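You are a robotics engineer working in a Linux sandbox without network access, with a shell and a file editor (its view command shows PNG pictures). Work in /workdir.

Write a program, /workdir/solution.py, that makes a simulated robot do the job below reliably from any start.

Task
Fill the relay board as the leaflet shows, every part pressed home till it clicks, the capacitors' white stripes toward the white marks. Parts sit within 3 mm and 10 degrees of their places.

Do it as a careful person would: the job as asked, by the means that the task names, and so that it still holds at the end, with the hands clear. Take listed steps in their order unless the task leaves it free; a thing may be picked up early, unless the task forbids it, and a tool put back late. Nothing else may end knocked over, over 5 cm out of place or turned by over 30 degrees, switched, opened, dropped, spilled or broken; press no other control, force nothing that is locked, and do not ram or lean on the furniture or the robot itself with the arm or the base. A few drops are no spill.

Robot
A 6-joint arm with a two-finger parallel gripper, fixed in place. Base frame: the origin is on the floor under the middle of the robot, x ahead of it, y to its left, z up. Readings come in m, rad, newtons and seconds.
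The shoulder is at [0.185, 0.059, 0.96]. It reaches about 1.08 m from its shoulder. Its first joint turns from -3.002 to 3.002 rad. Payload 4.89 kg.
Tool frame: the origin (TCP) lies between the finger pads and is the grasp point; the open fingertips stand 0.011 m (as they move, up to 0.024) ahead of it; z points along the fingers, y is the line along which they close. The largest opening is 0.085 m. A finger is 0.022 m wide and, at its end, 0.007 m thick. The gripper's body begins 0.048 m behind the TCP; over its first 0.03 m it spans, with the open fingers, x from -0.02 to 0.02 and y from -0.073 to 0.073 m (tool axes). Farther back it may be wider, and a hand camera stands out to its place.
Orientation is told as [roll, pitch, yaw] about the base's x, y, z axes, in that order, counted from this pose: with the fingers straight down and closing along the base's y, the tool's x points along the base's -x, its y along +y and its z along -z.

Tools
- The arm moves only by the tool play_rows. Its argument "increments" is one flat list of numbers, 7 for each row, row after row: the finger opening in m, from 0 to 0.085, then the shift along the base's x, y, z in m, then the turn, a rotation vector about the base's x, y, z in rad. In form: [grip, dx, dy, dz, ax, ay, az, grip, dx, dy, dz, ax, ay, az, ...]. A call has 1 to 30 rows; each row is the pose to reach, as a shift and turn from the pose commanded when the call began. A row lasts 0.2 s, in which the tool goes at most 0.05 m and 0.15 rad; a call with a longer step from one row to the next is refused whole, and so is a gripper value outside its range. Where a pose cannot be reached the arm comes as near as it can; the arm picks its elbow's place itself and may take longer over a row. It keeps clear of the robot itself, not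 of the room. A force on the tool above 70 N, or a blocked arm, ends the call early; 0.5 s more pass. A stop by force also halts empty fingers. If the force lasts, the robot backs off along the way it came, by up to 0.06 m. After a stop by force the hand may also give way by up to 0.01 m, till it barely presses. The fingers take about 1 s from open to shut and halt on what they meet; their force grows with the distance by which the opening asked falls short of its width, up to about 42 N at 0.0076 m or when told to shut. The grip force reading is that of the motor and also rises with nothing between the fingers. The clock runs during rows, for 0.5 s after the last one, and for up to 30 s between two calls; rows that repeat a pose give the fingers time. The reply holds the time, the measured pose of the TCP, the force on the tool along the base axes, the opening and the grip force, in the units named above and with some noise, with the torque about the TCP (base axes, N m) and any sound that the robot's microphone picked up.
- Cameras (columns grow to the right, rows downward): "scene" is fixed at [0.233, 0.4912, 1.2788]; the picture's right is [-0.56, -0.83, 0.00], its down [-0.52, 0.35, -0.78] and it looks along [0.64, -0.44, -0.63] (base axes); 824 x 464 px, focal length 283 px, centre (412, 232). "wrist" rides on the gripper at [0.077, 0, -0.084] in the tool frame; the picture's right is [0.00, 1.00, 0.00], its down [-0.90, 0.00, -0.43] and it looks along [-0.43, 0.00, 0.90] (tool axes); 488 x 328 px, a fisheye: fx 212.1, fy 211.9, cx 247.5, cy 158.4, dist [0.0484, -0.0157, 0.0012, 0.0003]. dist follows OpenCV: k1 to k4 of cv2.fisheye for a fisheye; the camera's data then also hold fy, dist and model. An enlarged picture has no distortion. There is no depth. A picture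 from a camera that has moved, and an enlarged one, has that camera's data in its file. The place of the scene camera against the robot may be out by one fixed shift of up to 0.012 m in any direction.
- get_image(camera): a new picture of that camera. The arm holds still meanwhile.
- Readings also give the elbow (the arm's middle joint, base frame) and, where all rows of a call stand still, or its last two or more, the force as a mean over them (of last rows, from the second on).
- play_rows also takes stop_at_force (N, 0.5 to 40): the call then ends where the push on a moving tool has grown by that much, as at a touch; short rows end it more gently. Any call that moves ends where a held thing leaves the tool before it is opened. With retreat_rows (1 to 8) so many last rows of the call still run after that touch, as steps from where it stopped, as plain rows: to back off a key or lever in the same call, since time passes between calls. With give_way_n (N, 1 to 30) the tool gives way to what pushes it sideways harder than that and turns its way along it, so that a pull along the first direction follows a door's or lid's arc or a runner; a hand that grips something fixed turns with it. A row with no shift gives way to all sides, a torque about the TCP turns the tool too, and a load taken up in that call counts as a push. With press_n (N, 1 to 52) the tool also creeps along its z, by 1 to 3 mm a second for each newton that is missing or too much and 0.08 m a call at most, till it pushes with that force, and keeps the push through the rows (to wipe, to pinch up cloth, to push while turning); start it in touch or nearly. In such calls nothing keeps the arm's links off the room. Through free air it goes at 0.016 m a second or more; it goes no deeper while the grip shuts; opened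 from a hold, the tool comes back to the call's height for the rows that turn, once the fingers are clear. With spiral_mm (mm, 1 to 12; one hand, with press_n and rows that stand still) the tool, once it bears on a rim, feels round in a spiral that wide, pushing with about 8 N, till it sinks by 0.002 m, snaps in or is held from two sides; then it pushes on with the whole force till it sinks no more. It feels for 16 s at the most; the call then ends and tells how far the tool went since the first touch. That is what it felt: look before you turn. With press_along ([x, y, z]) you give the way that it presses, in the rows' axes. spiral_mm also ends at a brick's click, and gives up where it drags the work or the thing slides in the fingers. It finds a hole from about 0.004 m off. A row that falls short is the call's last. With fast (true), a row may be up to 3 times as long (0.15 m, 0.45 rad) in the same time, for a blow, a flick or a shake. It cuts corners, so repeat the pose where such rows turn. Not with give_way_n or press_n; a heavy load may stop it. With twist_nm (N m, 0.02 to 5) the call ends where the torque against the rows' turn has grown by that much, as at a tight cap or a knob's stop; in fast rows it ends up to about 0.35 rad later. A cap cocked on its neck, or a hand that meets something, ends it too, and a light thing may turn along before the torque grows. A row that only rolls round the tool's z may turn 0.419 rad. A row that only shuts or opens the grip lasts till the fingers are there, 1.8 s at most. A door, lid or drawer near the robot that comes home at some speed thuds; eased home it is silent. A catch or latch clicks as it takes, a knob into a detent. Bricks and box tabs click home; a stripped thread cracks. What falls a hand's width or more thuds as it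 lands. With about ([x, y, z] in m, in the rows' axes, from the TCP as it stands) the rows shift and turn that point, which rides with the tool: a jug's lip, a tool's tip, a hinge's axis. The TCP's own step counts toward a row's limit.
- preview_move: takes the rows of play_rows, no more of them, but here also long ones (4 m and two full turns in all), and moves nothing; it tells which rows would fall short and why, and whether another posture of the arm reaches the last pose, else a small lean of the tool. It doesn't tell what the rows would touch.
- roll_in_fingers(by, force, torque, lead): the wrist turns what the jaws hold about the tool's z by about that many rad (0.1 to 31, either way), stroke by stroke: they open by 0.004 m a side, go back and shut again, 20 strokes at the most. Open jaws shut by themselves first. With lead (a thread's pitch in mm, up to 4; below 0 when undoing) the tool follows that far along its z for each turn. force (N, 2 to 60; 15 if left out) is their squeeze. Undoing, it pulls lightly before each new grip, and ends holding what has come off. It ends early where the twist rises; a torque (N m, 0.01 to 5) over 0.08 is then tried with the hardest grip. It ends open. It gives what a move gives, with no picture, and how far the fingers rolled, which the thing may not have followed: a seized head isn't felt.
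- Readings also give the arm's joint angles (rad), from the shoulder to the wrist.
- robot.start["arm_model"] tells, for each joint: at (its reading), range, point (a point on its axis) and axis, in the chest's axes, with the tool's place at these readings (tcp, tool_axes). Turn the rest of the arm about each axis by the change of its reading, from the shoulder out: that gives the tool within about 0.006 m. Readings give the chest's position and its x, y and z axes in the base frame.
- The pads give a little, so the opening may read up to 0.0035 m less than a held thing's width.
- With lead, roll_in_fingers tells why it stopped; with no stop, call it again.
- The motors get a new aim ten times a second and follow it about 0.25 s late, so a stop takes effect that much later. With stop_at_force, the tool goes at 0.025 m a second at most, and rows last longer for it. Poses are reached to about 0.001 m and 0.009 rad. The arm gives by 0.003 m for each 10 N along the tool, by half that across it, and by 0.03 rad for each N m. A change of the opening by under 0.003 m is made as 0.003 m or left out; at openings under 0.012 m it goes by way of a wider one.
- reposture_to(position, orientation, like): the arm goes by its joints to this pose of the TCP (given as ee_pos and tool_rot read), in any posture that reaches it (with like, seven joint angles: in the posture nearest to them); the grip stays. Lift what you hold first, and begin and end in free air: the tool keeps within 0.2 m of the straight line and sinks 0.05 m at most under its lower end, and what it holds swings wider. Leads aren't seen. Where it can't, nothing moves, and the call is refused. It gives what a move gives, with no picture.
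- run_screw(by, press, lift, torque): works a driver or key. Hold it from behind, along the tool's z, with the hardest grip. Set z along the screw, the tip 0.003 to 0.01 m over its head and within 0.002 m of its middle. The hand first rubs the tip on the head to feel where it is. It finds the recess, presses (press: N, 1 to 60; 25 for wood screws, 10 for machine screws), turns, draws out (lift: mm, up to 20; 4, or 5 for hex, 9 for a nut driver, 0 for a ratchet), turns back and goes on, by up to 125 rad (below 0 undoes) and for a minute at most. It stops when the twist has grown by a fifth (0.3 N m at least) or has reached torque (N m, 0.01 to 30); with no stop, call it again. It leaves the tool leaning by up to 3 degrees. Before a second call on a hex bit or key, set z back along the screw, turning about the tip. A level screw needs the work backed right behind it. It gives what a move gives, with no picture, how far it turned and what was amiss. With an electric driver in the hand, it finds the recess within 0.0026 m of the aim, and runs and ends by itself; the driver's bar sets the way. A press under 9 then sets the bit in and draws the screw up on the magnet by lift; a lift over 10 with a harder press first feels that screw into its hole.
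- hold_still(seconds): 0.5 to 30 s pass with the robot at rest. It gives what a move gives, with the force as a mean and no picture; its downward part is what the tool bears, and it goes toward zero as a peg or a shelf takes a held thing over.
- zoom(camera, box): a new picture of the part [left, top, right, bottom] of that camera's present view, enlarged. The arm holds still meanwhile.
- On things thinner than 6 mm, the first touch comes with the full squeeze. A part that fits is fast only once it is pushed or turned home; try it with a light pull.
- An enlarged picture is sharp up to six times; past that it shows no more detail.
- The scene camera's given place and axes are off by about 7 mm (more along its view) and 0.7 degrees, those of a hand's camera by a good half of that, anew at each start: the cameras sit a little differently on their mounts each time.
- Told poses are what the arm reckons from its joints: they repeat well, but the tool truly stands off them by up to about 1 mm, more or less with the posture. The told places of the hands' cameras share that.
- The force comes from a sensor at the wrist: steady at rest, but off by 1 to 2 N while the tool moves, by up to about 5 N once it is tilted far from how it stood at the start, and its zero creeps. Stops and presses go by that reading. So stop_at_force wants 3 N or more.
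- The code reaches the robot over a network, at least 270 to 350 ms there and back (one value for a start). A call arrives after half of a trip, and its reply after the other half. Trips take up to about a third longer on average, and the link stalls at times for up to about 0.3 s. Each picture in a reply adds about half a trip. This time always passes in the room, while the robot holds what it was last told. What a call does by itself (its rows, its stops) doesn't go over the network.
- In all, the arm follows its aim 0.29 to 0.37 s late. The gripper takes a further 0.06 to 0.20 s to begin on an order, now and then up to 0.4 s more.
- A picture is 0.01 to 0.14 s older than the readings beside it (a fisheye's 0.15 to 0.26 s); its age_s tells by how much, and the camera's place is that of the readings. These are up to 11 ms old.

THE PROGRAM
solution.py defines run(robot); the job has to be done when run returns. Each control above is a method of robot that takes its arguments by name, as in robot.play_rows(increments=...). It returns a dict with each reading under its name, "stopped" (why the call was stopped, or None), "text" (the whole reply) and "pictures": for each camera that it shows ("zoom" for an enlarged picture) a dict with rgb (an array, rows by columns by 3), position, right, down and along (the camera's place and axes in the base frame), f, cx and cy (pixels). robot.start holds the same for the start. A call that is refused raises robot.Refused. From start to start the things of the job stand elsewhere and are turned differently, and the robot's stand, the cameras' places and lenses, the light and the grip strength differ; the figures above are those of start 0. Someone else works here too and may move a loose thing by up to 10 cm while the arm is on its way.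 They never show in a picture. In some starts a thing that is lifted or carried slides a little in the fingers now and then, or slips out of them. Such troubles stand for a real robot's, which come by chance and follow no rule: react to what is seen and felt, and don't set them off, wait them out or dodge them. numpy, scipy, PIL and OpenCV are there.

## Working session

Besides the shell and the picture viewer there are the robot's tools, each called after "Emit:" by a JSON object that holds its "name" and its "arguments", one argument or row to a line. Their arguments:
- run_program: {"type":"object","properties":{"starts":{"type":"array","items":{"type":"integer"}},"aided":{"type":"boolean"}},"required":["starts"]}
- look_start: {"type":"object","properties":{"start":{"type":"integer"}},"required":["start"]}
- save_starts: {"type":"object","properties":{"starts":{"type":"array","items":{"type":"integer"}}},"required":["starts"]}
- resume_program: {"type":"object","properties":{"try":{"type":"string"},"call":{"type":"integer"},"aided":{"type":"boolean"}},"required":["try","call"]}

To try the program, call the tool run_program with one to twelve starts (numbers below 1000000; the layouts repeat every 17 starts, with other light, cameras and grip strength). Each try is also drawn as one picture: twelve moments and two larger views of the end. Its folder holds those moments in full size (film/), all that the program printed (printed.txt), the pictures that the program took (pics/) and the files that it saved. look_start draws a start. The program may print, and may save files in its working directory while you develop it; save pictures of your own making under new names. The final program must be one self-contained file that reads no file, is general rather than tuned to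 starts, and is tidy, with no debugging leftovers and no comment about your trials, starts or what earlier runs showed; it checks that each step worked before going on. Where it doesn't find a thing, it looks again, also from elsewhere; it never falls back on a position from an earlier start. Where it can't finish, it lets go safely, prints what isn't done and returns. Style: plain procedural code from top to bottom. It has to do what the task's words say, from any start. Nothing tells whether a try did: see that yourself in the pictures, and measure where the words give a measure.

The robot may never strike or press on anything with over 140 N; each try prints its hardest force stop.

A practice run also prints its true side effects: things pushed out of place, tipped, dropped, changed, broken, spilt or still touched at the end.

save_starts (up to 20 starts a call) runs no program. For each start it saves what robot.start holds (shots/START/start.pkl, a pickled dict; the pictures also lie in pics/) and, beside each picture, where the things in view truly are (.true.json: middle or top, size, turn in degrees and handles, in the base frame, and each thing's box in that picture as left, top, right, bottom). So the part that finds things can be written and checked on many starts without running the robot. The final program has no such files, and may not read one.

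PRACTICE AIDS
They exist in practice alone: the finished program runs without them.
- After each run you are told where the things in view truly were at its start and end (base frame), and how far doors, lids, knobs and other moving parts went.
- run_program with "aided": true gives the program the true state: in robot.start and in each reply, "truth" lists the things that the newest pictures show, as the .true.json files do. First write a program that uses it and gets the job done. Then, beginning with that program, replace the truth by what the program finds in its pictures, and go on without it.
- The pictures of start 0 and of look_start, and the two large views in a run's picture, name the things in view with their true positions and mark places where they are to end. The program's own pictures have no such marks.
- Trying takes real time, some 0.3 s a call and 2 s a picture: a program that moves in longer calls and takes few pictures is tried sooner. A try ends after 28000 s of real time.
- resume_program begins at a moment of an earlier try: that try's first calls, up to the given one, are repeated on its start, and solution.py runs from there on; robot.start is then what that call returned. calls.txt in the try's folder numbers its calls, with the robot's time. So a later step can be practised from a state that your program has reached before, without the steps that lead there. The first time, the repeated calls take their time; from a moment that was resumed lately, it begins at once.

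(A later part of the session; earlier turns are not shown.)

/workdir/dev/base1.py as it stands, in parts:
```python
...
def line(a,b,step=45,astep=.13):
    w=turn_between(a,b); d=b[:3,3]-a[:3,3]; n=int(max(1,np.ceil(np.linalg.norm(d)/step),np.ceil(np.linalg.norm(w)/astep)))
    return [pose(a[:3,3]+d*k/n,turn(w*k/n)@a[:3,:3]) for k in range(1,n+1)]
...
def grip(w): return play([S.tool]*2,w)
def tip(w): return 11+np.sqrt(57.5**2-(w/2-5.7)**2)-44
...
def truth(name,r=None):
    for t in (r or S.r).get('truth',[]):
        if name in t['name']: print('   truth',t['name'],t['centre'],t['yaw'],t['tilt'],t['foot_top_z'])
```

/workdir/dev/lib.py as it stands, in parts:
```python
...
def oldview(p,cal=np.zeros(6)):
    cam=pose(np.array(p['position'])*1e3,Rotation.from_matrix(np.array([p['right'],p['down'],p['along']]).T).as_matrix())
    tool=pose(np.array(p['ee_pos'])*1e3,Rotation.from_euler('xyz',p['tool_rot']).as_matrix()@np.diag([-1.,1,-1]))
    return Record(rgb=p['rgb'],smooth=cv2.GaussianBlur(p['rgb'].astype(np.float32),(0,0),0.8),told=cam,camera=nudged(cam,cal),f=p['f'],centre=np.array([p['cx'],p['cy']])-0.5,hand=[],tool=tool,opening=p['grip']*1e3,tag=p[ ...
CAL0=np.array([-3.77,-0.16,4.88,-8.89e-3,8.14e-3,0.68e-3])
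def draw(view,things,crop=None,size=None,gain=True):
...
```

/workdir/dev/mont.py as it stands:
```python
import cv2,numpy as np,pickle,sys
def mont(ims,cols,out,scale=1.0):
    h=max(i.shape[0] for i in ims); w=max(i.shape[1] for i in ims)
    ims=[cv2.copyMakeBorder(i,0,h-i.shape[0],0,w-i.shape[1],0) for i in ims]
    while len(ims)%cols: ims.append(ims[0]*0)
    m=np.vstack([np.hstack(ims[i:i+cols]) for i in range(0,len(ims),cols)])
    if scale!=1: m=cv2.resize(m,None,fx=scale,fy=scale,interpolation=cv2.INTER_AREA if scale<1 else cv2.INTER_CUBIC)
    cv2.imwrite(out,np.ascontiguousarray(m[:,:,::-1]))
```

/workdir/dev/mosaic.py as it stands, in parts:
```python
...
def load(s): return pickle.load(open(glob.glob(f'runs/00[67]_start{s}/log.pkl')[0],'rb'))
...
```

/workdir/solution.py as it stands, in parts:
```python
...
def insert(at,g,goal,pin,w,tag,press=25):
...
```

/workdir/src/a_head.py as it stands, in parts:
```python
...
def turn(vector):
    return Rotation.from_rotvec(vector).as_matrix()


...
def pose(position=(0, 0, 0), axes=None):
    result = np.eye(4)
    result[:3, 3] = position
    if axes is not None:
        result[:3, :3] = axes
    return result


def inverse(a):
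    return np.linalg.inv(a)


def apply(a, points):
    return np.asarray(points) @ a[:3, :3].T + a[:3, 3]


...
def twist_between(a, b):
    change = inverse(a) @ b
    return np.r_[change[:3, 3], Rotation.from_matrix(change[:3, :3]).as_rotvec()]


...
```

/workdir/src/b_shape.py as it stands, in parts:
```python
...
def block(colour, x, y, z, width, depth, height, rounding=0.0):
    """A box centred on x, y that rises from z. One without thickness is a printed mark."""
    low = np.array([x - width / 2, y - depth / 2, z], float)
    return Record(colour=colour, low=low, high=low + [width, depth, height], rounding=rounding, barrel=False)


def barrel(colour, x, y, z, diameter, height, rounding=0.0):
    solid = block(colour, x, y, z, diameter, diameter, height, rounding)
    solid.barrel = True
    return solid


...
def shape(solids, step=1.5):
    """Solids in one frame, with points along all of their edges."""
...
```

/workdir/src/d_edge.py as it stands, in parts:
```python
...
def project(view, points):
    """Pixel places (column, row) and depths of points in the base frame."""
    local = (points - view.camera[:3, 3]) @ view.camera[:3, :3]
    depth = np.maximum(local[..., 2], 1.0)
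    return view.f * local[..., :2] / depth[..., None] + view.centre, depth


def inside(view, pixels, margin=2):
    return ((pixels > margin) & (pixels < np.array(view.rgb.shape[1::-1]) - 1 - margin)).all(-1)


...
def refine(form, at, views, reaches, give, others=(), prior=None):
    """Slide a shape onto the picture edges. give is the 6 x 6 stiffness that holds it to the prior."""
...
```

View /workdir/v/a.png

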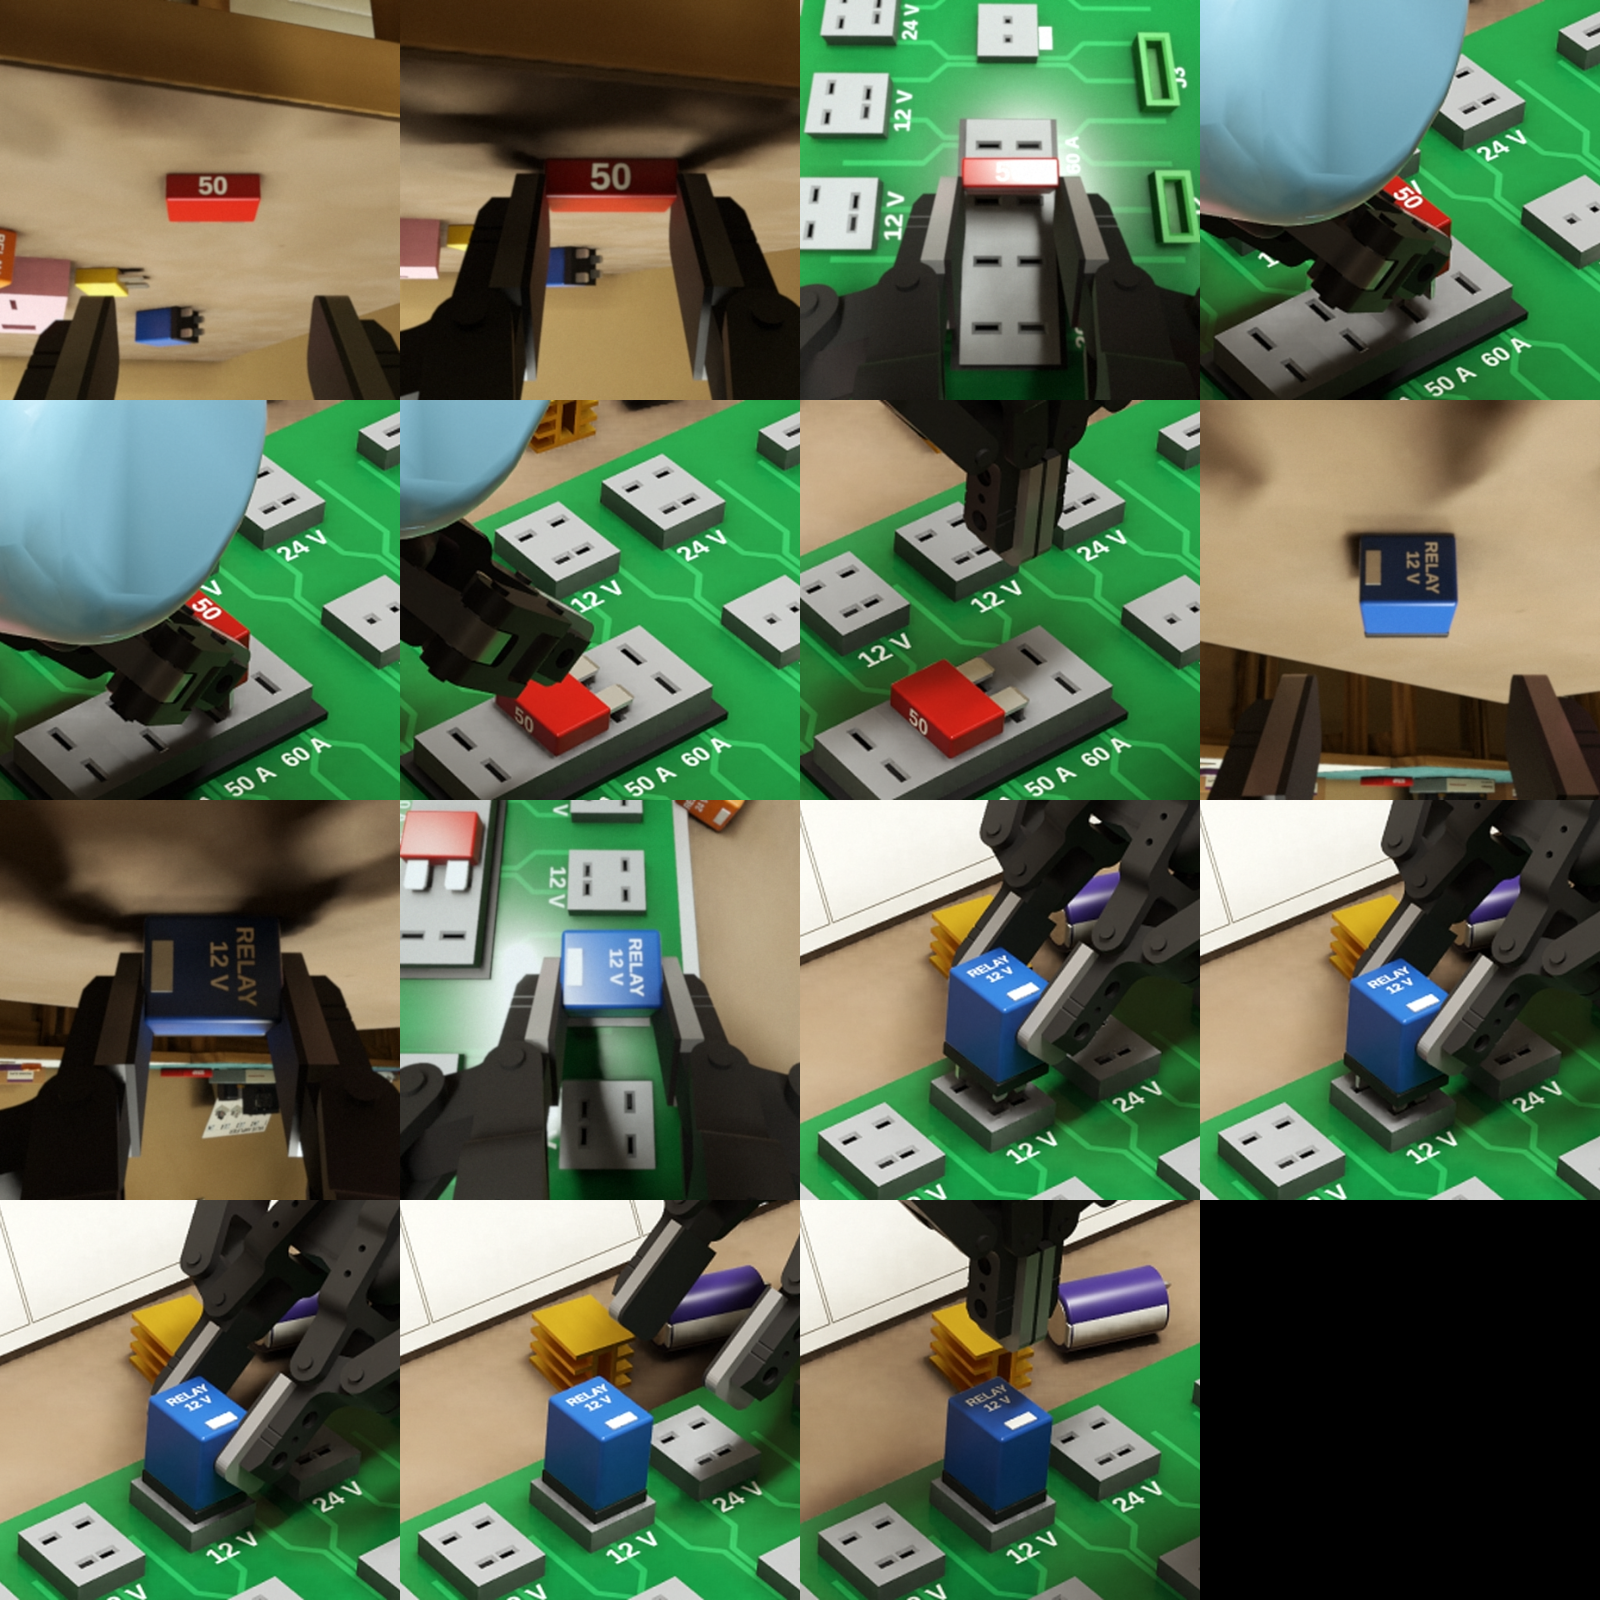

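```bash
cd /workdir
cat dev/m_board.py | head -40; python - <<'E'
import sys; sys.path.insert(0,'dev')
from mont import *
L=pickle.load(open('runs/005_start0/log.pkl','rb'))
print([(p['tag']) for p in L])
ims=[p['rgb'] for p in L if p['tag'] in('knob','cover')][:8]+[p['rgb'] for p in L if p['tag']=='board'][9:13]
mont(ims,4,'v/a.png',0.8)
E
```

```text
from lib import *
V=[oldview(p,CAL0) for p in pickle.load(open('runs/005_start0/log.pkl','rb')) if p['tag']=='board']
def make(**k):
    k=Record(**k); z=16.6; S=[block('m',k.plx,k.ply,0,k.plw,k.pld,k.plh),block('g',0,0,z-1.6,k.w,k.d,1.6)]
    for i in range(4):
        x=getattr(k,f'r{i}'); S.append(block('s',x,k.ry,z,k.rw,k.rd,k.rh))
    S+=[block('s',k.tx,k.ty,z,k.tw,k.td,k.th),block('k',k.fx,k.fy,z,k.lw,k.ld,k.lh),block('s',k.fx,k.fy,z+k.lh,k.fw,k.fd,k.fh-k.lh)]
    S+=[block('s',x,k.cy,z,k.cw,k.cd,k.ch) for x in (k.c0,k.c1)]
    S+=[block('k',k.hx,k.hy,z,k.hw,k.hd,k.hh),block('k',k.hx,k.hy,z+k.hh,k.pw,k.pd,k.ph-k.hh)]
    S+=[block('g',x,k.jy,z,w,k.jd,k.jh) for x,w in ((k.j0,k.w0),(k.j1,k.w1),(k.j2,k.w2))]
    for x in (k.k0,k.k1): S+=[barrel('m',x,k.ky,z,k.kd,k.kh),barrel('m',x,k.ky,z+k.kh,k.sd,k.sh)]
    for i in range(4):
        S+=[block('k',getattr(k,f'r{i}')+sx*dx,k.ry+dy,z+k.rh,k.pw_,k.pd_,0) for sx in (-1,1) for dx,dy in ((k.a,k.c),(k.b,-k.c))]
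        S+=[block('k',k.fx+(i-1.5)*k.fp,k.fy+s*k.fq,z+k.fh,k.fsw,k.fsd,0) for s in (-1,1)]
    S+=[block('k',x+s*k.cp,k.cy,z+k.ch,k.cs,k.cs,0) for x in (k.c0,k.c1) for s in (-1,1)]
    S+=[block('k',k.tx+x,k.ty,z+k.th,w,k.td0,0) for x,w in ((k.t0,k.tw0),(k.t1,k.tw1))]
    S+=[block('g',x,k.jy,z+k.jh,w-k.jw,k.jdd,0) for x,w in ((k.j0,k.w0),(k.j1,k.w1),(k.j2,k.w2))]
    return S
x0=dict(plx=0,ply=0,plw=310,pld=220,plh=5,w=290,d=200,r0=-118,r1=-72,r2=-26,r3=20,a=6.75,b=4.25,c=8,pw_=6.6,pd_=3.6,fp=22,fq=8,fsw=4,fsd=11,cp=5,cs=4.5,t0=-8.5,tw0=25,t1=14.3,tw1=13,td0=4,jw=4.5,jdd=9.5,ry=68,rw=27.6,rd=32.6,rh=9,tx=97,ty=68,tw=54.4,td=14.4,th=9,fx=-79,fy=0,lw=96,ld=42,lh=3,fw=88.3,fd=34.4,fh=13,c0=11,c1=61,cy=0,cw=27.5,cd=27.5,ch=8,hx=116,hy=0,hw=24,hd=14,hh=3,pw=15,pd=5,ph=22,j0=-119,j1=-69,j2=-9,jy=-66,w0=21,w1=28.5,w2=36,jd=14.4,jh=9,k0=57,k1=112,ky=-66,kd=22,kh=8,sd=6,sh=14)
at=pose([650.6,28.2,740],np.array([-Y,X,Z]).T)
I=[[at,V]]
x,form=measure(make,x0,I,reaches=(2,1.5,1,1,.7,.7,.5),step=3)
print(I[0][0]); pickle.dump((x,I[0][0],[v.camera for v in V]),open('dev/board0.pkl','wb'))
mont([draw(V[i],[(form,I[0][0])],crop=(apply(I[0][0],c),h),size=480) for i,c,h in [(5,[-80,0,25],60),(9,[90,20,25],55),(15,[90,-35,25],55),(1,[-80,-60,25],75)]],4,'v/a.png')
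['board', 'board', 'board', 'board', 'board', 'board', 'board', 'board', 'board', 'board', 'board', 'board', 'board', 'board', 'board', 'board', 'relay', 'relay', 'relay', 'relay', 'relay', 'fuse', 'fuse', 'fuse', 'fuse', 'fuse', 'cover', 'cover', 'cover', 'cover', 'cover', 'foamL', 'foamL', 'foamL', 'plug3', 'plug3', 'plug3', 'plug3', 'plug3', 'foamR', 'foamR', 'foamR', 'cap', 'cap', 'cap', 'cap', 'cap', 'timer', 'timer', 'timer', 'timer', 'timer', 'plug4', 'plug4', 'plug4', 'knob', 'knob', 'knob', 'knob', 'knob', 'sink', 'sink', 'sink', 'sink']
```

```bash
cd /workdir; cat > dev/t1.py <<'E'
from lib import *
L=pickle.load(open('runs/005_start0/log.pkl','rb'))
ims=[draw(oldview(p,CAL0),[],crop=([514,-326,750],22),size=320) for p in L if p['tag']=='knob']
ims+=[draw(oldview(p,CAL0),[],crop=([531,268,755],65),size=320) for p in L if p['tag']=='cover']
B=pose([650.45,29.14,740],np.array([[0,1,0],[-1,0,0],[0,0,1.]]))
V=[oldview(p,CAL0) for p in L if p['tag']=='board']
ims+=[draw(V[i],[],crop=(apply(B,[58,-66,28]),20),size=320) for i in (12,13,14,15)]+[draw(V[9],[],crop=(apply(B,[117,0,28]),22),size=320)]
mont(ims,5,'v/a.png')
E
python dev/t1.py
```

```text
(no output)
```

View /workdir/v/a.png

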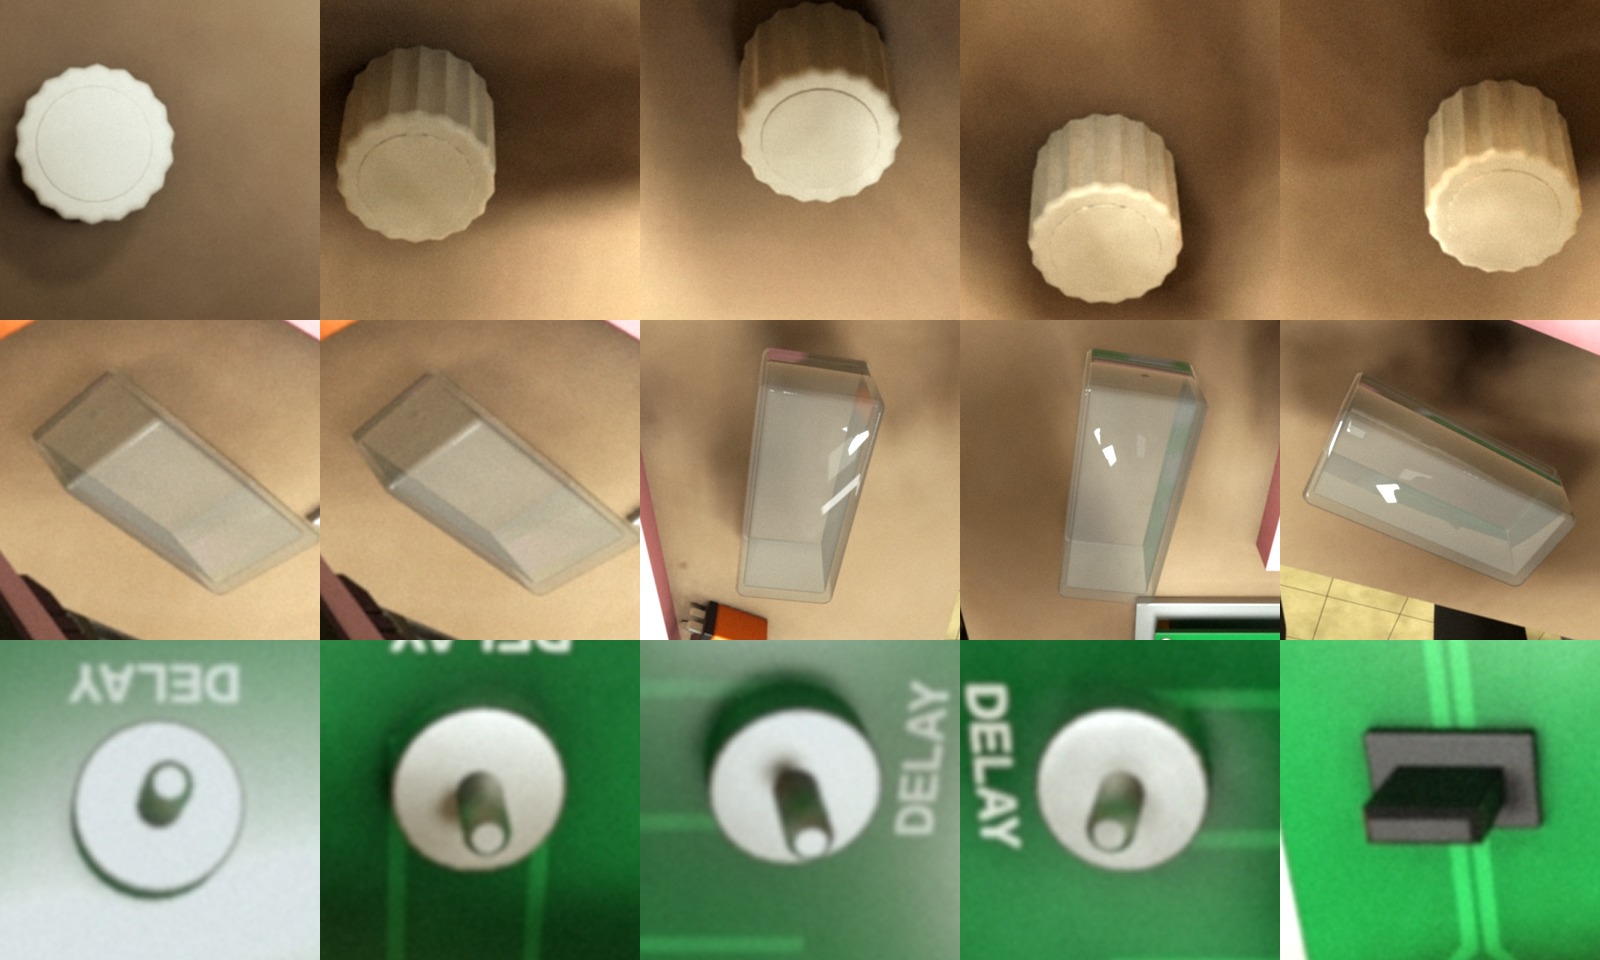

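```bash
cd /workdir; cat > src/c_model.py <<'E'
# ---------------------------------------------------------------- the things of the job
# A part's frame lies in the middle of its body's underside, with the axes that it has when seated.
# The board's frame lies on the table under its middle: x to the right, y to the back.

def relay(colour):
    pins = [block("metal", side * x, y, -8, 4.9, 1.6, 8) for side in (-1, 1) for x, y in ((6.8, 8), (4.25, -8))]
    return [block(colour, 0, 0, 4, 21.3, 27.7, 30.8, 1), block("black", 0, 0, 0, 22, 27.9, 5.1, 0.5), *pins,
            block("white", 0, -9.2, 34.8, 10, 3.6, 0)]


def fuse(colour):
    return [block(colour, 0, 0, 0, 9, 29, 20.9, 0.9), *(block("metal", 0, y, -12, 1.4, 8.2, 12) for y in (-8, 8))]


def timer(colour):
    return [block(colour, 0, 0, 0, 50, 15.9, 37.9, 1.2), block("metal", -8.7, 0, -8, 23.3, 1.6, 8),
            block("metal", 14.4, 0, -8, 11.3, 1.6, 8), block("red", 18.4, 0, 37.9, 8.3, 11.2, 0)]


def capacitor(colour):
    return [barrel(colour, 0, 0, 0, 25.1, 39.7, 0.6), block("white", 0, -11.1, 1.3, 10.3, 1, 38),
            *(block("metal", x, 0, -6, 2.2, 2.2, 6) for x in (-5, 5))]


def plug(colour, ways):
    width = 7.62 * ways + 1.8
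    holes = [block("black", 7.62 * (i - ways / 2 + 0.5), -7.6, 4.9, 4.4, 0, 6) for i in range(ways)]
    return [block(colour, 0, 0, 0, width, 15.2, 18.9, 0.9), block("tongue", 0, 0, -7.5, width - 3.7, 7, 7.5), *holes]


def heat_sink(colour):
    fins = [block(colour, x, 0, 0, 1.9, 25.1, 30.1) for x in (-9.85, -3.28, 3.28, 9.85)]
    return [*fins, block(colour, 0, 0, 0, 21.59, 10.6, 30.1), block("black", 0, 0, 0, 16, 6, 0)]


def knob(colour):
    return [barrel(colour, 0, 0, 0, 19.6, 18, 0.6)]


def cover(colour):
    return [block(colour, 0, 0, 0, 95.1, 40.9, 37.3, 1.5)]


def board():
    top = 16.6
    solids = [block("metal", 0, 0, 0, 308.9, 219, 4.9), block("board", 0, 0, top - 1.6, 289.1, 199.2, 1.6),
              block("black", -78, 0, top, 96, 42.1, 2.2), block("grey", -78, 0, top + 2.2, 88.3, 34.4, 10.5),
              block("grey", 98, 68, top, 54.4, 14.5, 8.8), block("black", 89.3, 68, top + 8.8, 24.6, 2.3, 0),
              block("black", 112.4, 68, top + 8.8, 12.8, 2.3, 0),
              block("black", 117, 0, top, 23.7, 13.6, 3.5), block("black", 117, 0, top + 3.5, 14.85, 4.85, 18.6)]
    for x in (-117, -71, -25, 21):
        solids.append(block("grey", x, 68, top, 27.5, 32.35, 8.8))
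        solids += [block("black", x + side * dx, 68 + dy, top + 8.8, 6.5, 2.2, 0)
                   for side in (-1, 1) for dx, dy in ((6.8, 8), (4.25, -8))]
    solids += [block("black", x, y, top + 12.7, 2.2, 9.7, 0) for x in FUSE_PLACES for y in (-8, 8)]
    for x in (12, 62):
        solids.append(block("grey", x, 0, top, 27.4, 27.4, 7.3))
        solids += [block("black", x + dx, 0, top + 7.3, 3.7, 3.7, 0) for dx in (-5, 5)]
    for x, width in ((-118, 20.35), (-68, 28), (-8, 35.65)):
        solids += [block("green", x, -66, top, width, 14.2, 8.8), block("black", x, -66, top + 8.8, width - 5, 9.3, 0)]
    for x in (58, 113):
        solids += [barrel("metal", x, -66, top, 21.6, 8.6), barrel("metal", x, -66, top + 8.6, 5.8, 15)]
    return solids


FUSE_PLACES = (-110.7, -88.9, -67.1, -45.3)
BOARD = shape(board(), 3)


E
cat > dev/t1.py <<'E'
from lib import *
import sys
L=pickle.load(open('runs/008_start0/log.pkl','rb'))
B=pose([650.45,29.14,740],np.array([[0,1,0],[-1,0,0],[0,0,1.]]))
def tip(w): return 11+np.sqrt(57.5**2-(w/2-5.7)**2)-44
def fingers(w):
    t=tip(w); return shape([b for s in (-1,1) for b in (block('k',0,s*(w/2+4),t-38,22,8.6,38),block('k',0,s*(w/2+12),t-40,16,12,24),block('k',0,s*(w/2+18),t-75,28,36,42))],50)
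ims=[]
for tag,form,goal in (('fuse',shape(fuse('r'),1),B@pose([-67,0,29.4],turn(Z*np.pi))),('relay',shape(relay('b'),1),B@pose([-25,68,25.4]))):
  for p in L:
    if p['tag'] in (tag+'_grip',tag+'_hover') and 'hold' in p:
        v=oldview(p,CAL0); v.hand=[(fingers(v.opening),v.tool)]
        at0=v.tool@p['hold']
        at=refine(form,at0,[v],(2,1.5,1,.7,.5,.5),np.diag([.05]*3+[100]*3))
        print(p['tag'],'part moved',twist_between(at0,at)*[1,1,1,57,57,57])
        th=[(form,at)]
        if 'hover' in p['tag']:
            b=refine(BOARD,B,[v],(2,1.5,1,.7,.5,.5),np.diag([.05]*3+[100]*3),others=[(form,at)]); th.append((BOARD,b))
            print('  board',twist_between(B,b)*[1,1,1,57,57,57]); g=b@inverse(B)@goal
            print('  part in socket',twist_between(g,at)*[1,1,1,57,57,57],'pins',apply(inverse(g)@at,[0,0,form.low[2]]))
        ims.append(draw(v,th,crop=(apply(at,[0,0,15]),35),size=400))
mont(ims,4,'v/a.png')
E
python dev/t1.py
```

```text
fuse_grip part moved [ 0.42 -0.6  -0.67 -0.1   0.15  0.01]
fuse_hover part moved [-0.64  0.12 -1.38  2.41 -5.54 -0.37]
  board [-0.11  0.03 -0.09  0.12 -0.02 -0.  ]
  part in socket [-0.34 -0.17 15.13  2.59 -5.97 -0.11] pins [0.92 0.37 3.21]
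relay_grip part moved [-0.31  0.72  2.16  0.72  0.5  -0.54]
relay_hover part moved [ 0.35  0.85 -0.7   1.44 -0.29 -0.48]
  board [-0.19  0.08  0.01 -0.21  0.01 -0.02]
  part in socket [ 0.45  0.82 11.59  1.74 -0.49 -0.15] pins [0.52 1.07 3.59]
```

View /workdir/v/a.png

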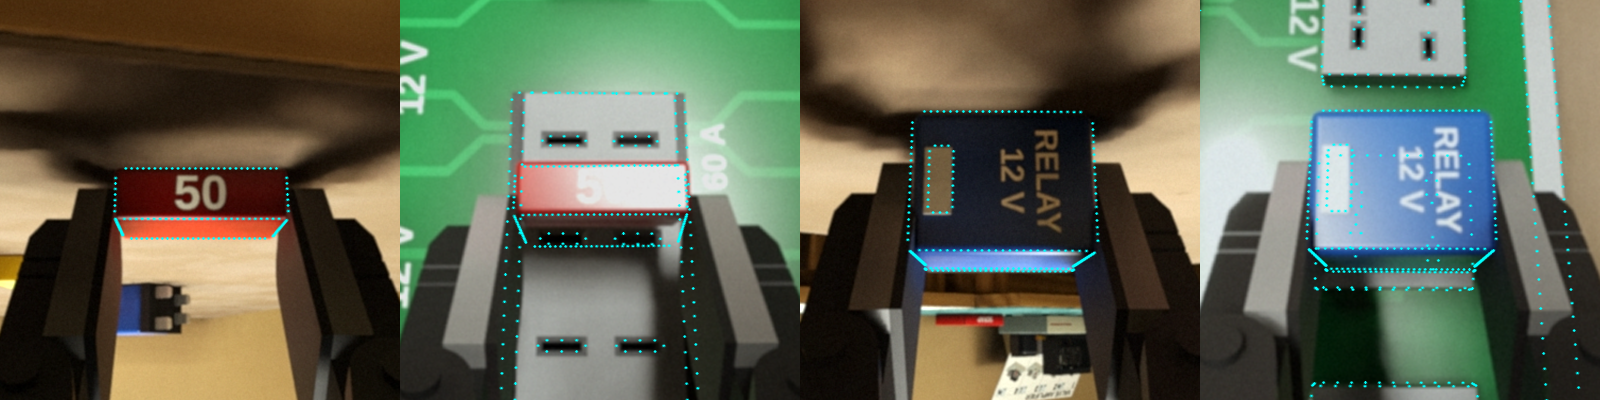

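```bash
cd /workdir; cat > dev/t1.py <<'E'
from lib import *
L=pickle.load(open('runs/008_start0/log.pkl','rb'))
ims=[]
for tag,form in (('fuse',shape(fuse('r'),2)),('relay',shape(relay('b'),2))):
  for p in L:
    if p['tag'] in (tag+'_grip',tag+'_hover') and 'hold' in p:
        v=oldview(p,CAL0); at0=v.tool@p['hold']
        ims.append(draw(v,[(form,at0)],crop=(apply(at0,[0,0,15]),24),size=400))
mont(ims,4,'v/a.png')
E
python dev/t1.py
```

```text
(no output)
```

View /workdir/v/a.png

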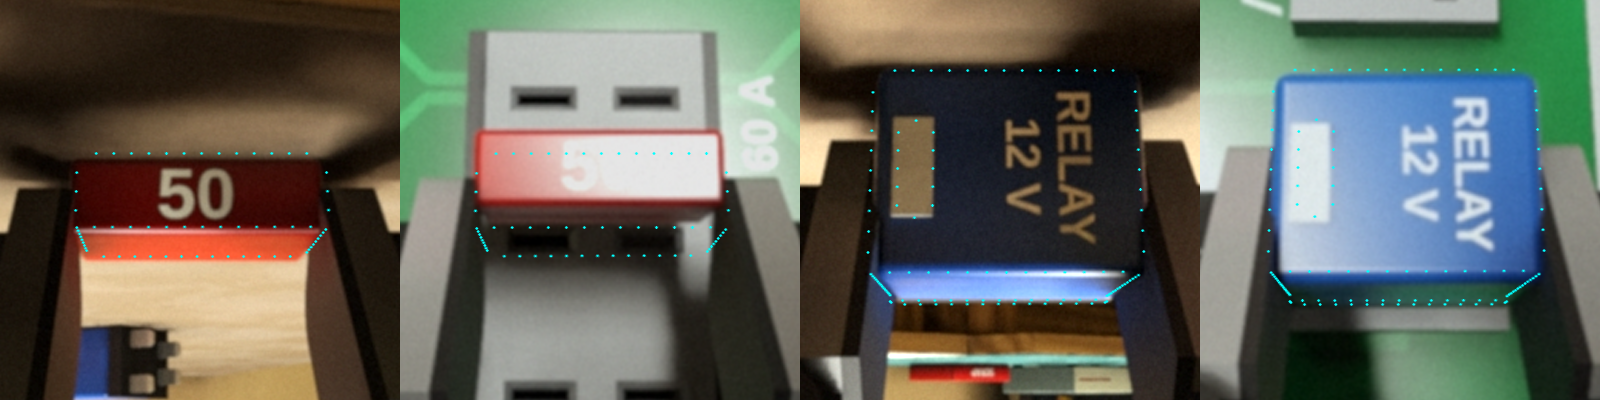

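```bash
cd /workdir
cat > dev/t2.py <<'E'
from lib import *
import matplotlib; matplotlib.use('Agg'); import matplotlib.pyplot as plt
E
python dev/t2.py; cat > dev/t2.py <<'E'
from lib import *
import collections
out=collections.defaultdict(list); tabs=[]
for s in range(17):
    L=pickle.load(open(glob.glob(f'runs/00[67]_start{s}/log.pkl')[0],'rb'))
    V=[(oldview(p),p['truth']) for p in L if p['tag']=='tile']
    px=np.vstack([v.smooth[::6,::6].reshape(-1,3) for v,_ in V]); l=np.log(px+4); ch=np.c_[l[:,0]-l[:,1],l[:,2]-l[:,1]]
    ok=(px[:,1]>60)&(px.max(1)<250); H,xe,ye=np.histogram2d(*ch[ok].T,bins=80,range=[[-.2,.6],[-.8,0]]); H=cv2.GaussianBlur(H,(0,0),2); i,j=np.unravel_index(H.argmax(),H.shape); ref=np.array([xe[i],ye[j]])+.005
    near=ok&(np.linalg.norm(ch-ref,axis=1)<.04); print(s,ref,np.percentile(px[near,1],[10,50,90]),near.mean().round(2), sorted({t['name'] for v,T in V for t in T if 'knob' in t['name']}))
print([t['name'] for t in V[0][1]],[len(T) for v,T in V])
E
python dev/t2.py; python - <<'E'
import sys,glob; sys.path.insert(0,'dev')
from mont import *
ims=[]
for s in (1,4,8,11,14):
    L=pickle.load(open(glob.glob(f'runs/00[67]_start{s}/log.pkl')[0],'rb'))
    T=[p['rgb'] for p in L if p['tag']=='tile']; ims+=[T[0],T[2],T[3],T[4]]
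mont(ims,4,'v/a.png',0.75)
E
```

```text
0 [ 0.15 -0.27] [127.32 144.22 156.6 ] 0.22 []
1 [ 0.24 -0.29] [105.23 127.75 153.15] 0.2 ['small red knob']
2 [ 0.18 -0.28] [ 87.49 102.89 118.02] 0.26 []
3 [ 0.27 -0.26] [ 68.81  88.33 111.38] 0.2 []
4 [ 0.26 -0.33] [ 90.57 111.39 130.02] 0.25 []
5 [ 0.22 -0.37] [101.72 121.07 133.45] 0.26 []
6 [ 0.23 -0.28] [ 75.31  93.89 114.04] 0.24 ['small red knob', 'small white knob']
7 [ 0.2  -0.31] [111.12 128.76 143.7 ] 0.25 []
8 [ 0.22 -0.24] [ 76.72  97.34 119.03] 0.24 []
9 [ 0.22 -0.32] [ 82.96 103.18 126.49] 0.27 []
10 [ 0.17 -0.29] [124.29 141.98 162.22] 0.2 []
11 [ 0.21 -0.32] [ 88.8  115.06 130.1 ] 0.25 []
12 [ 0.28 -0.38] [ 78.62  96.5  118.59] 0.27 []
13 [ 0.26 -0.27] [ 77.09 103.77 127.26] 0.2 []
14 [ 0.24 -0.34] [ 83.3   96.19 112.91] 0.26 []
15 [ 0.21 -0.28] [112.8  133.73 149.3 ] 0.19 []
16 [ 0.24 -0.37] [ 76.95  93.35 112.45] 0.27 []
['orange relay', 'blue relay', 'blue relay', 'orange relay', 'cream timer module', 'yellow fuse', 'green fuse', 'red fuse', 'blue fuse', 'clear fuse cover', 'purple capacitor', 'purple capacitor', 'two-way terminal plug', 'three-way terminal plug', 'four-way terminal plug', 'gold heat sink'] [16, 16, 16, 16, 16, 16]Traceback (most recent call last):
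  File "/workdir/dev/t2.py", line 2, in <module>
    import matplotlib; matplotlib.use('Agg'); import matplotlib.pyplot as plt
    ^^^^^^^^^^^^^^^^^
ModuleNotFoundError: No module named 'matplotlib'
```

View /workdir/v/a.png

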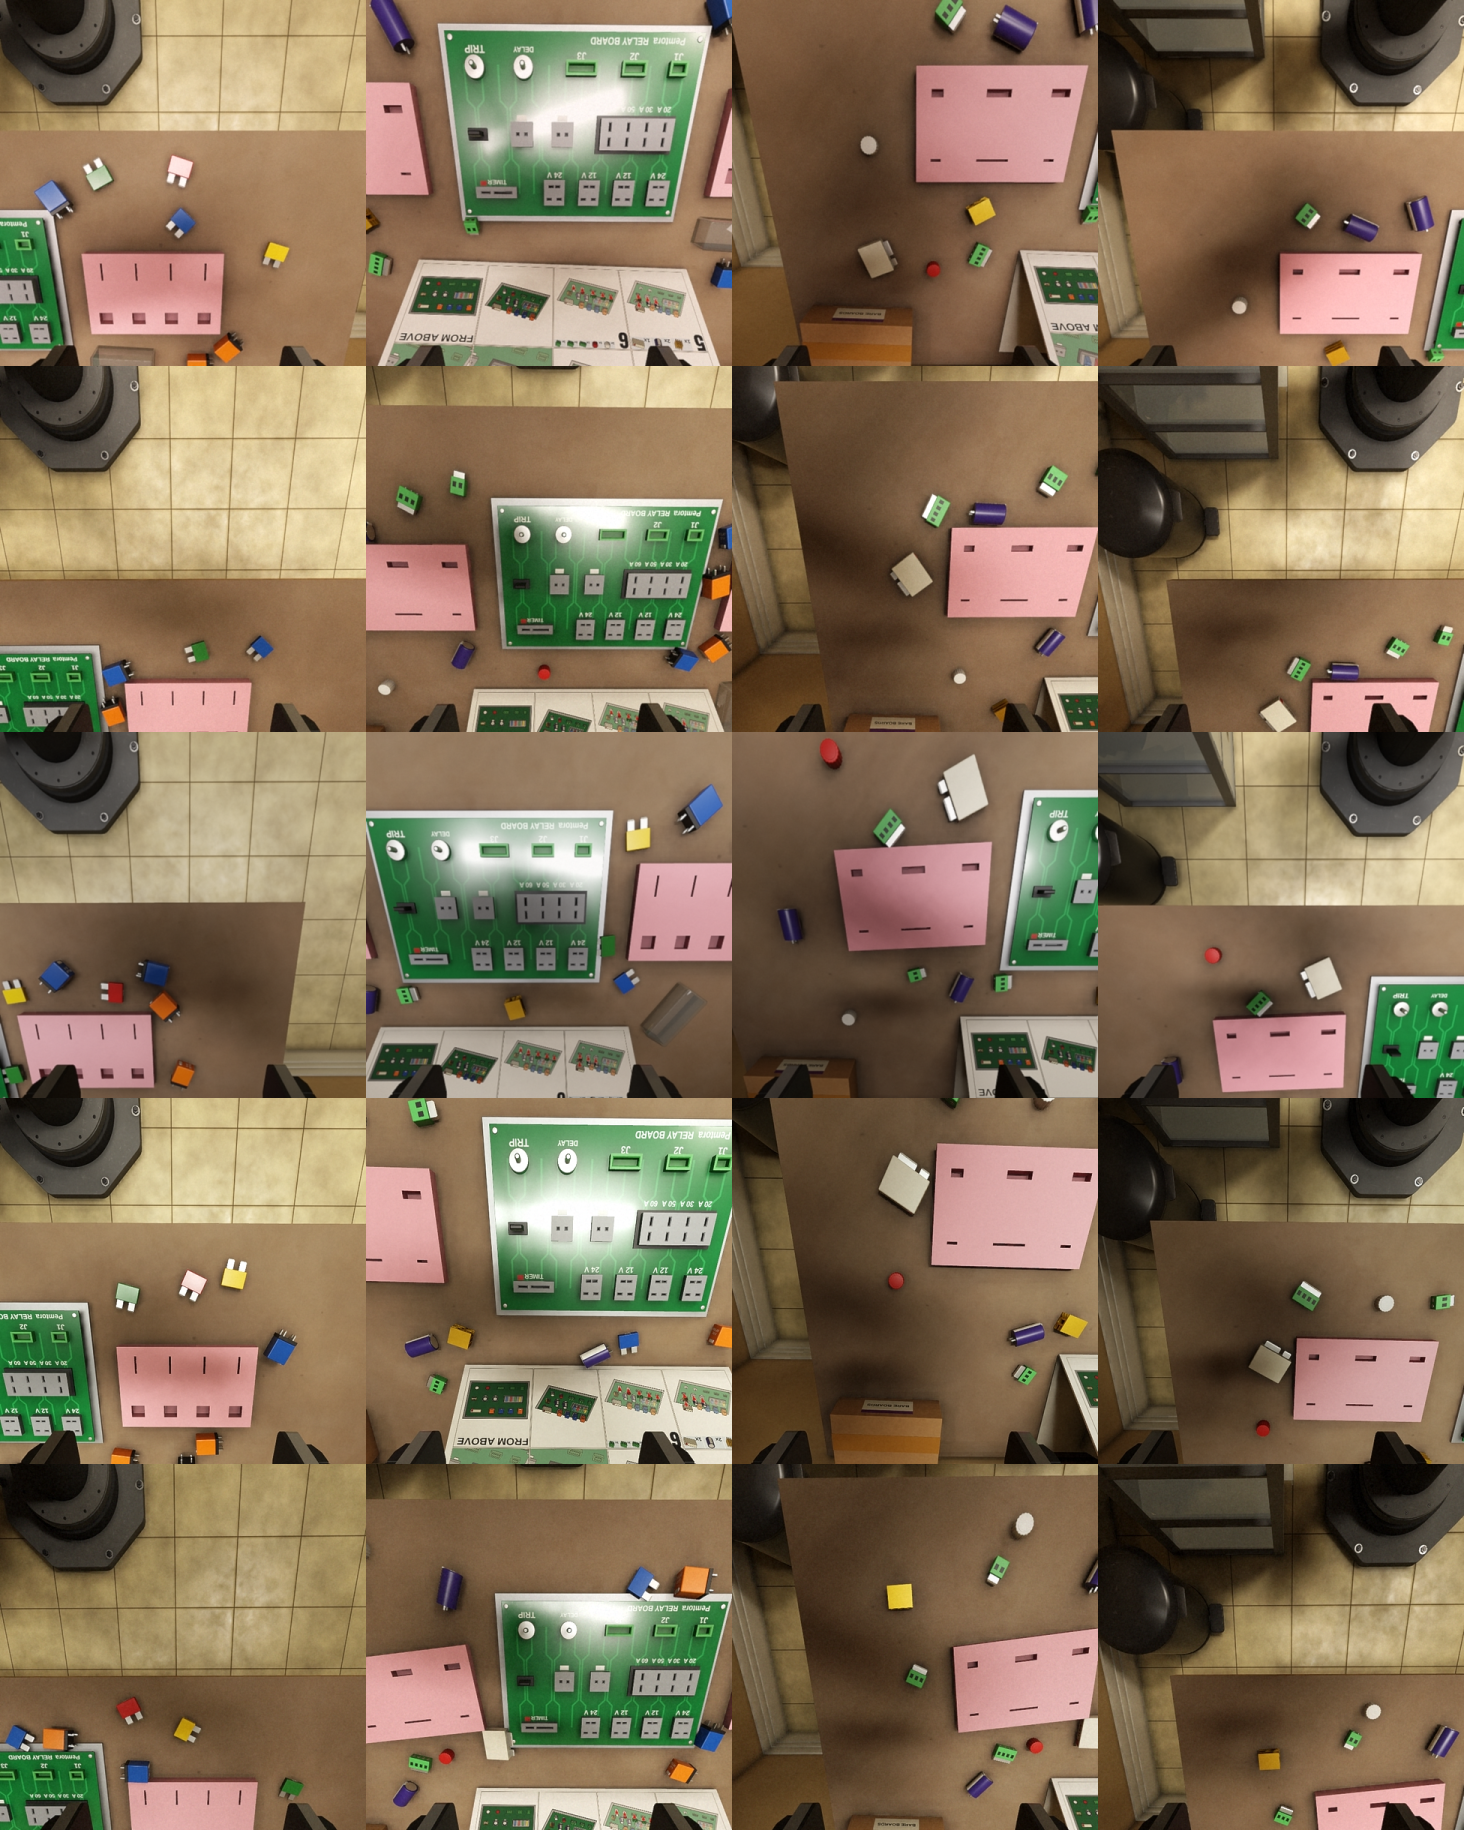

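```bash
cd /workdir; cat > dev/t2.py <<'E'
from lib import *
import collections
out=collections.defaultdict(list); TR={}
for s in range(17):
    L=pickle.load(open(glob.glob(f'runs/00[67]_start{s}/log.pkl')[0],'rb'))
    T={(t['name'],tuple(t['centre'])):t for p in L for t in (p['truth'] or [])}; TR[s]=list(T.values())
    V=[oldview(p) for p in L if p['tag']=='tile']
    px=np.vstack([v.smooth[::6,::6].reshape(-1,3) for v in V]); l=np.log(px+4); ch=np.c_[l[:,0]-l[:,1],l[:,2]-l[:,1]]
    ok=(px[:,1]>60)&(px.max(1)<250); H,xe,ye=np.histogram2d(*ch[ok].T,bins=80,range=[[-.2,.6],[-.8,0]]); H=cv2.GaussianBlur(H,(0,0),2); i,j=np.unravel_index(H.argmax(),H.shape); ref=np.array([xe[i],ye[j]])+.005
    C=np.array([t['centre'] for t in TR[s]])*1e3
    for v in V:
        for t in TR[s]:
            c=np.array(t['centre'])*1e3; u,d=project(v,c)
            if not inside(v,u,10) or u[1]>440: continue
            for name,q in ((t['name'],u),('table',project(v,np.r_[c[:2]+[0,45*np.sign(c[1])],740])[0])):
                if not inside(v,q,5): continue
                p=np.median(v.smooth[int(q[1])-2:int(q[1])+3,int(q[0])-2:int(q[0])+3].reshape(-1,3),0); l=np.log(p+4)
                out[name].append([l[0]-l[1]-ref[0],l[2]-l[1]-ref[1],p[1]])
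pickle.dump(TR,open('dev/truth.pkl','wb')); print([len(TR[s]) for s in TR])
im=np.full((900,1100,3),255,np.uint8); k=250
P=lambda a:(int(450+a[0]*k),int(400-a[1]*k))
for g in np.arange(-2,2.6,.5): cv2.line(im,P((g,-3)),P((g,3)),(220,)*3); cv2.line(im,P((-3,g)),P((3,g)),(220,)*3)
col={'orange':(255,120,0),'blue':(0,0,255),'cream':(150,150,90),'yellow':(200,200,0),'green':(0,120,0),'red f':(255,0,0),'red k':(200,0,100),'clear':(0,200,200),'purple':(150,0,220),'plug':(60,230,60),'gold':(120,80,0),'white':(0,0,0),'table':(255,170,170)}
for n,a in sorted(out.items(),key=lambda x:x[0]!='table'):
    c=[c for k_,c in col.items() if k_ in n][0]
    for p in a: cv2.circle(im,P(p),2,c,-1)
    print(n,len(a),np.percentile(a,[10,50,90],axis=0).T.round(2).tolist())
mont([im],1,'v/a.png')
E
python dev/t2.py
```

```text
[16, 17, 17, 16, 16, 16, 18, 16, 16, 16, 16, 16, 16, 16, 16, 16, 16]
table 441 [[-0.03, 0.01, 0.09], [-0.07, -0.0, 0.1], [64.01, 100.7, 140.22]]
orange relay 61 [[0.03, 0.32, 0.53], [-1.56, -1.11, -0.08], [82.04, 127.88, 167.2]]
blue relay 60 [[-1.04, -0.87, -0.3], [0.47, 0.9, 0.98], [53.84, 87.13, 141.84]]
yellow fuse 33 [[-0.17, -0.1, -0.02], [-2.01, -0.93, -0.25], [147.13, 200.62, 236.82]]
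red fuse 27 [[-0.08, 0.82, 1.67], [-0.06, 0.12, 0.27], [20.62, 37.02, 216.81]]
clear fuse cover 18 [[-0.1, -0.09, -0.06], [0.1, 0.11, 0.13], [76.95, 106.0, 141.07]]
green fuse 33 [[-1.19, -0.99, -0.36], [-0.73, -0.61, 0.08], [97.98, 124.15, 192.67]]
blue fuse 33 [[-1.04, -0.84, -0.3], [0.44, 0.84, 0.96], [62.93, 88.91, 156.31]]
purple capacitor 58 [[-0.13, 0.05, 0.17], [0.54, 0.99, 1.21], [25.13, 47.46, 120.46]]
two-way terminal plug 32 [[-0.91, -0.71, -0.51], [-0.5, -0.29, -0.09], [101.31, 143.44, 180.92]]
three-way terminal plug 33 [[-0.81, -0.68, -0.54], [-0.36, -0.24, -0.13], [119.82, 158.44, 201.41]]
four-way terminal plug 35 [[-0.89, -0.74, -0.55], [-0.45, -0.28, -0.09], [119.71, 157.4, 199.59]]
gold heat sink 25 [[-0.1, 0.03, 0.1], [-1.38, -1.28, -0.6], [103.62, 145.14, 221.11]]
cream timer module 23 [[-0.2, -0.17, -0.11], [0.07, 0.16, 0.2], [132.28, 186.85, 212.78]]
small red knob 2 [[0.63, 0.92, 1.22], [0.02, 0.11, 0.2], [24.78, 43.04, 61.29]]Traceback (most recent call last):
  File "/workdir/dev/t2.py", line 25, in <module>
    c=[c for k_,c in col.items() if k_ in n][0]
      ~~~~~~~~~~~~~~~~~~~~~~~~~~~~~~~~~~~~~~^^^
IndexError: list index out of range
```

```bash
cd /workdir; cat > dev/t2.py <<'E'
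from lib import *
import collections
TR=pickle.load(open('dev/truth.pkl','rb'))
im=np.full((900,1100,3),255,np.uint8); k=560
AX=np.array([[1,-1,0],[-1,-1,2]])/np.array([[2**.5],[6**.5]])
P=lambda a:(int(480+a[0]*k),int(380-a[1]*k))
allp=[]
for s in range(17):
    L=pickle.load(open(glob.glob(f'runs/00[67]_start{s}/log.pkl')[0],'rb'))
    V=[oldview(p) for p in L if p['tag']=='tile']
    px=np.vstack([v.smooth[::6,::6].reshape(-1,3) for v in V]); l=np.log(px+4); ch=np.c_[l[:,0]-l[:,1],l[:,2]-l[:,1]]
    ok=(px[:,1]>60)&(px.max(1)<250); H,xe,ye=np.histogram2d(*ch[ok].T,bins=80,range=[[-.2,.6],[-.8,0]]); H=cv2.GaussianBlur(H,(0,0),2); i,j=np.unravel_index(H.argmax(),H.shape); ref=np.array([xe[i],ye[j]])+.005
    white=np.exp([ref[0],0,ref[1]])/[1.22,1,.76]
    for v in V:
        g=cv2.GaussianBlur(v.smooth,(0,0),1.5); flat=abs(g-v.smooth).max(2)<2
        for t in TR[s]:
            c=np.array(t['centre'])*1e3; u,d=project(v,c)
            if not inside(v,u,32) or u[1]>430: continue
            q=(u+np.random.randn(25,2)*7).astype(int).clip(0,487); q=q[flat[q[:,1],q[:,0]]]
            allp.append(v.smooth[q[:,1],q[:,0]]/white)
        q=np.random.randint(0,440,(150,2)); allp.append(v.smooth[q[:,1],q[:,0]]/white)
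A=np.vstack(allp); C=A@AX.T/(A.max(1,keepdims=True)+10)
for g in np.arange(-1,1.1,.2): cv2.line(im,P((g,-3)),P((g,3)),(0,)*3 if abs(g)<.01 else (220,)*3); cv2.line(im,P((-3,g)),P((3,g)),(0,)*3 if abs(g)<.01 else (220,)*3)
for a,c in zip(A,C): cv2.circle(im,P(c),1,[int(x) for x in a.clip(0,230)],-1)
mont([im],1,'v/a.png')
E
python dev/t2.py
```

```text
(no output)
```

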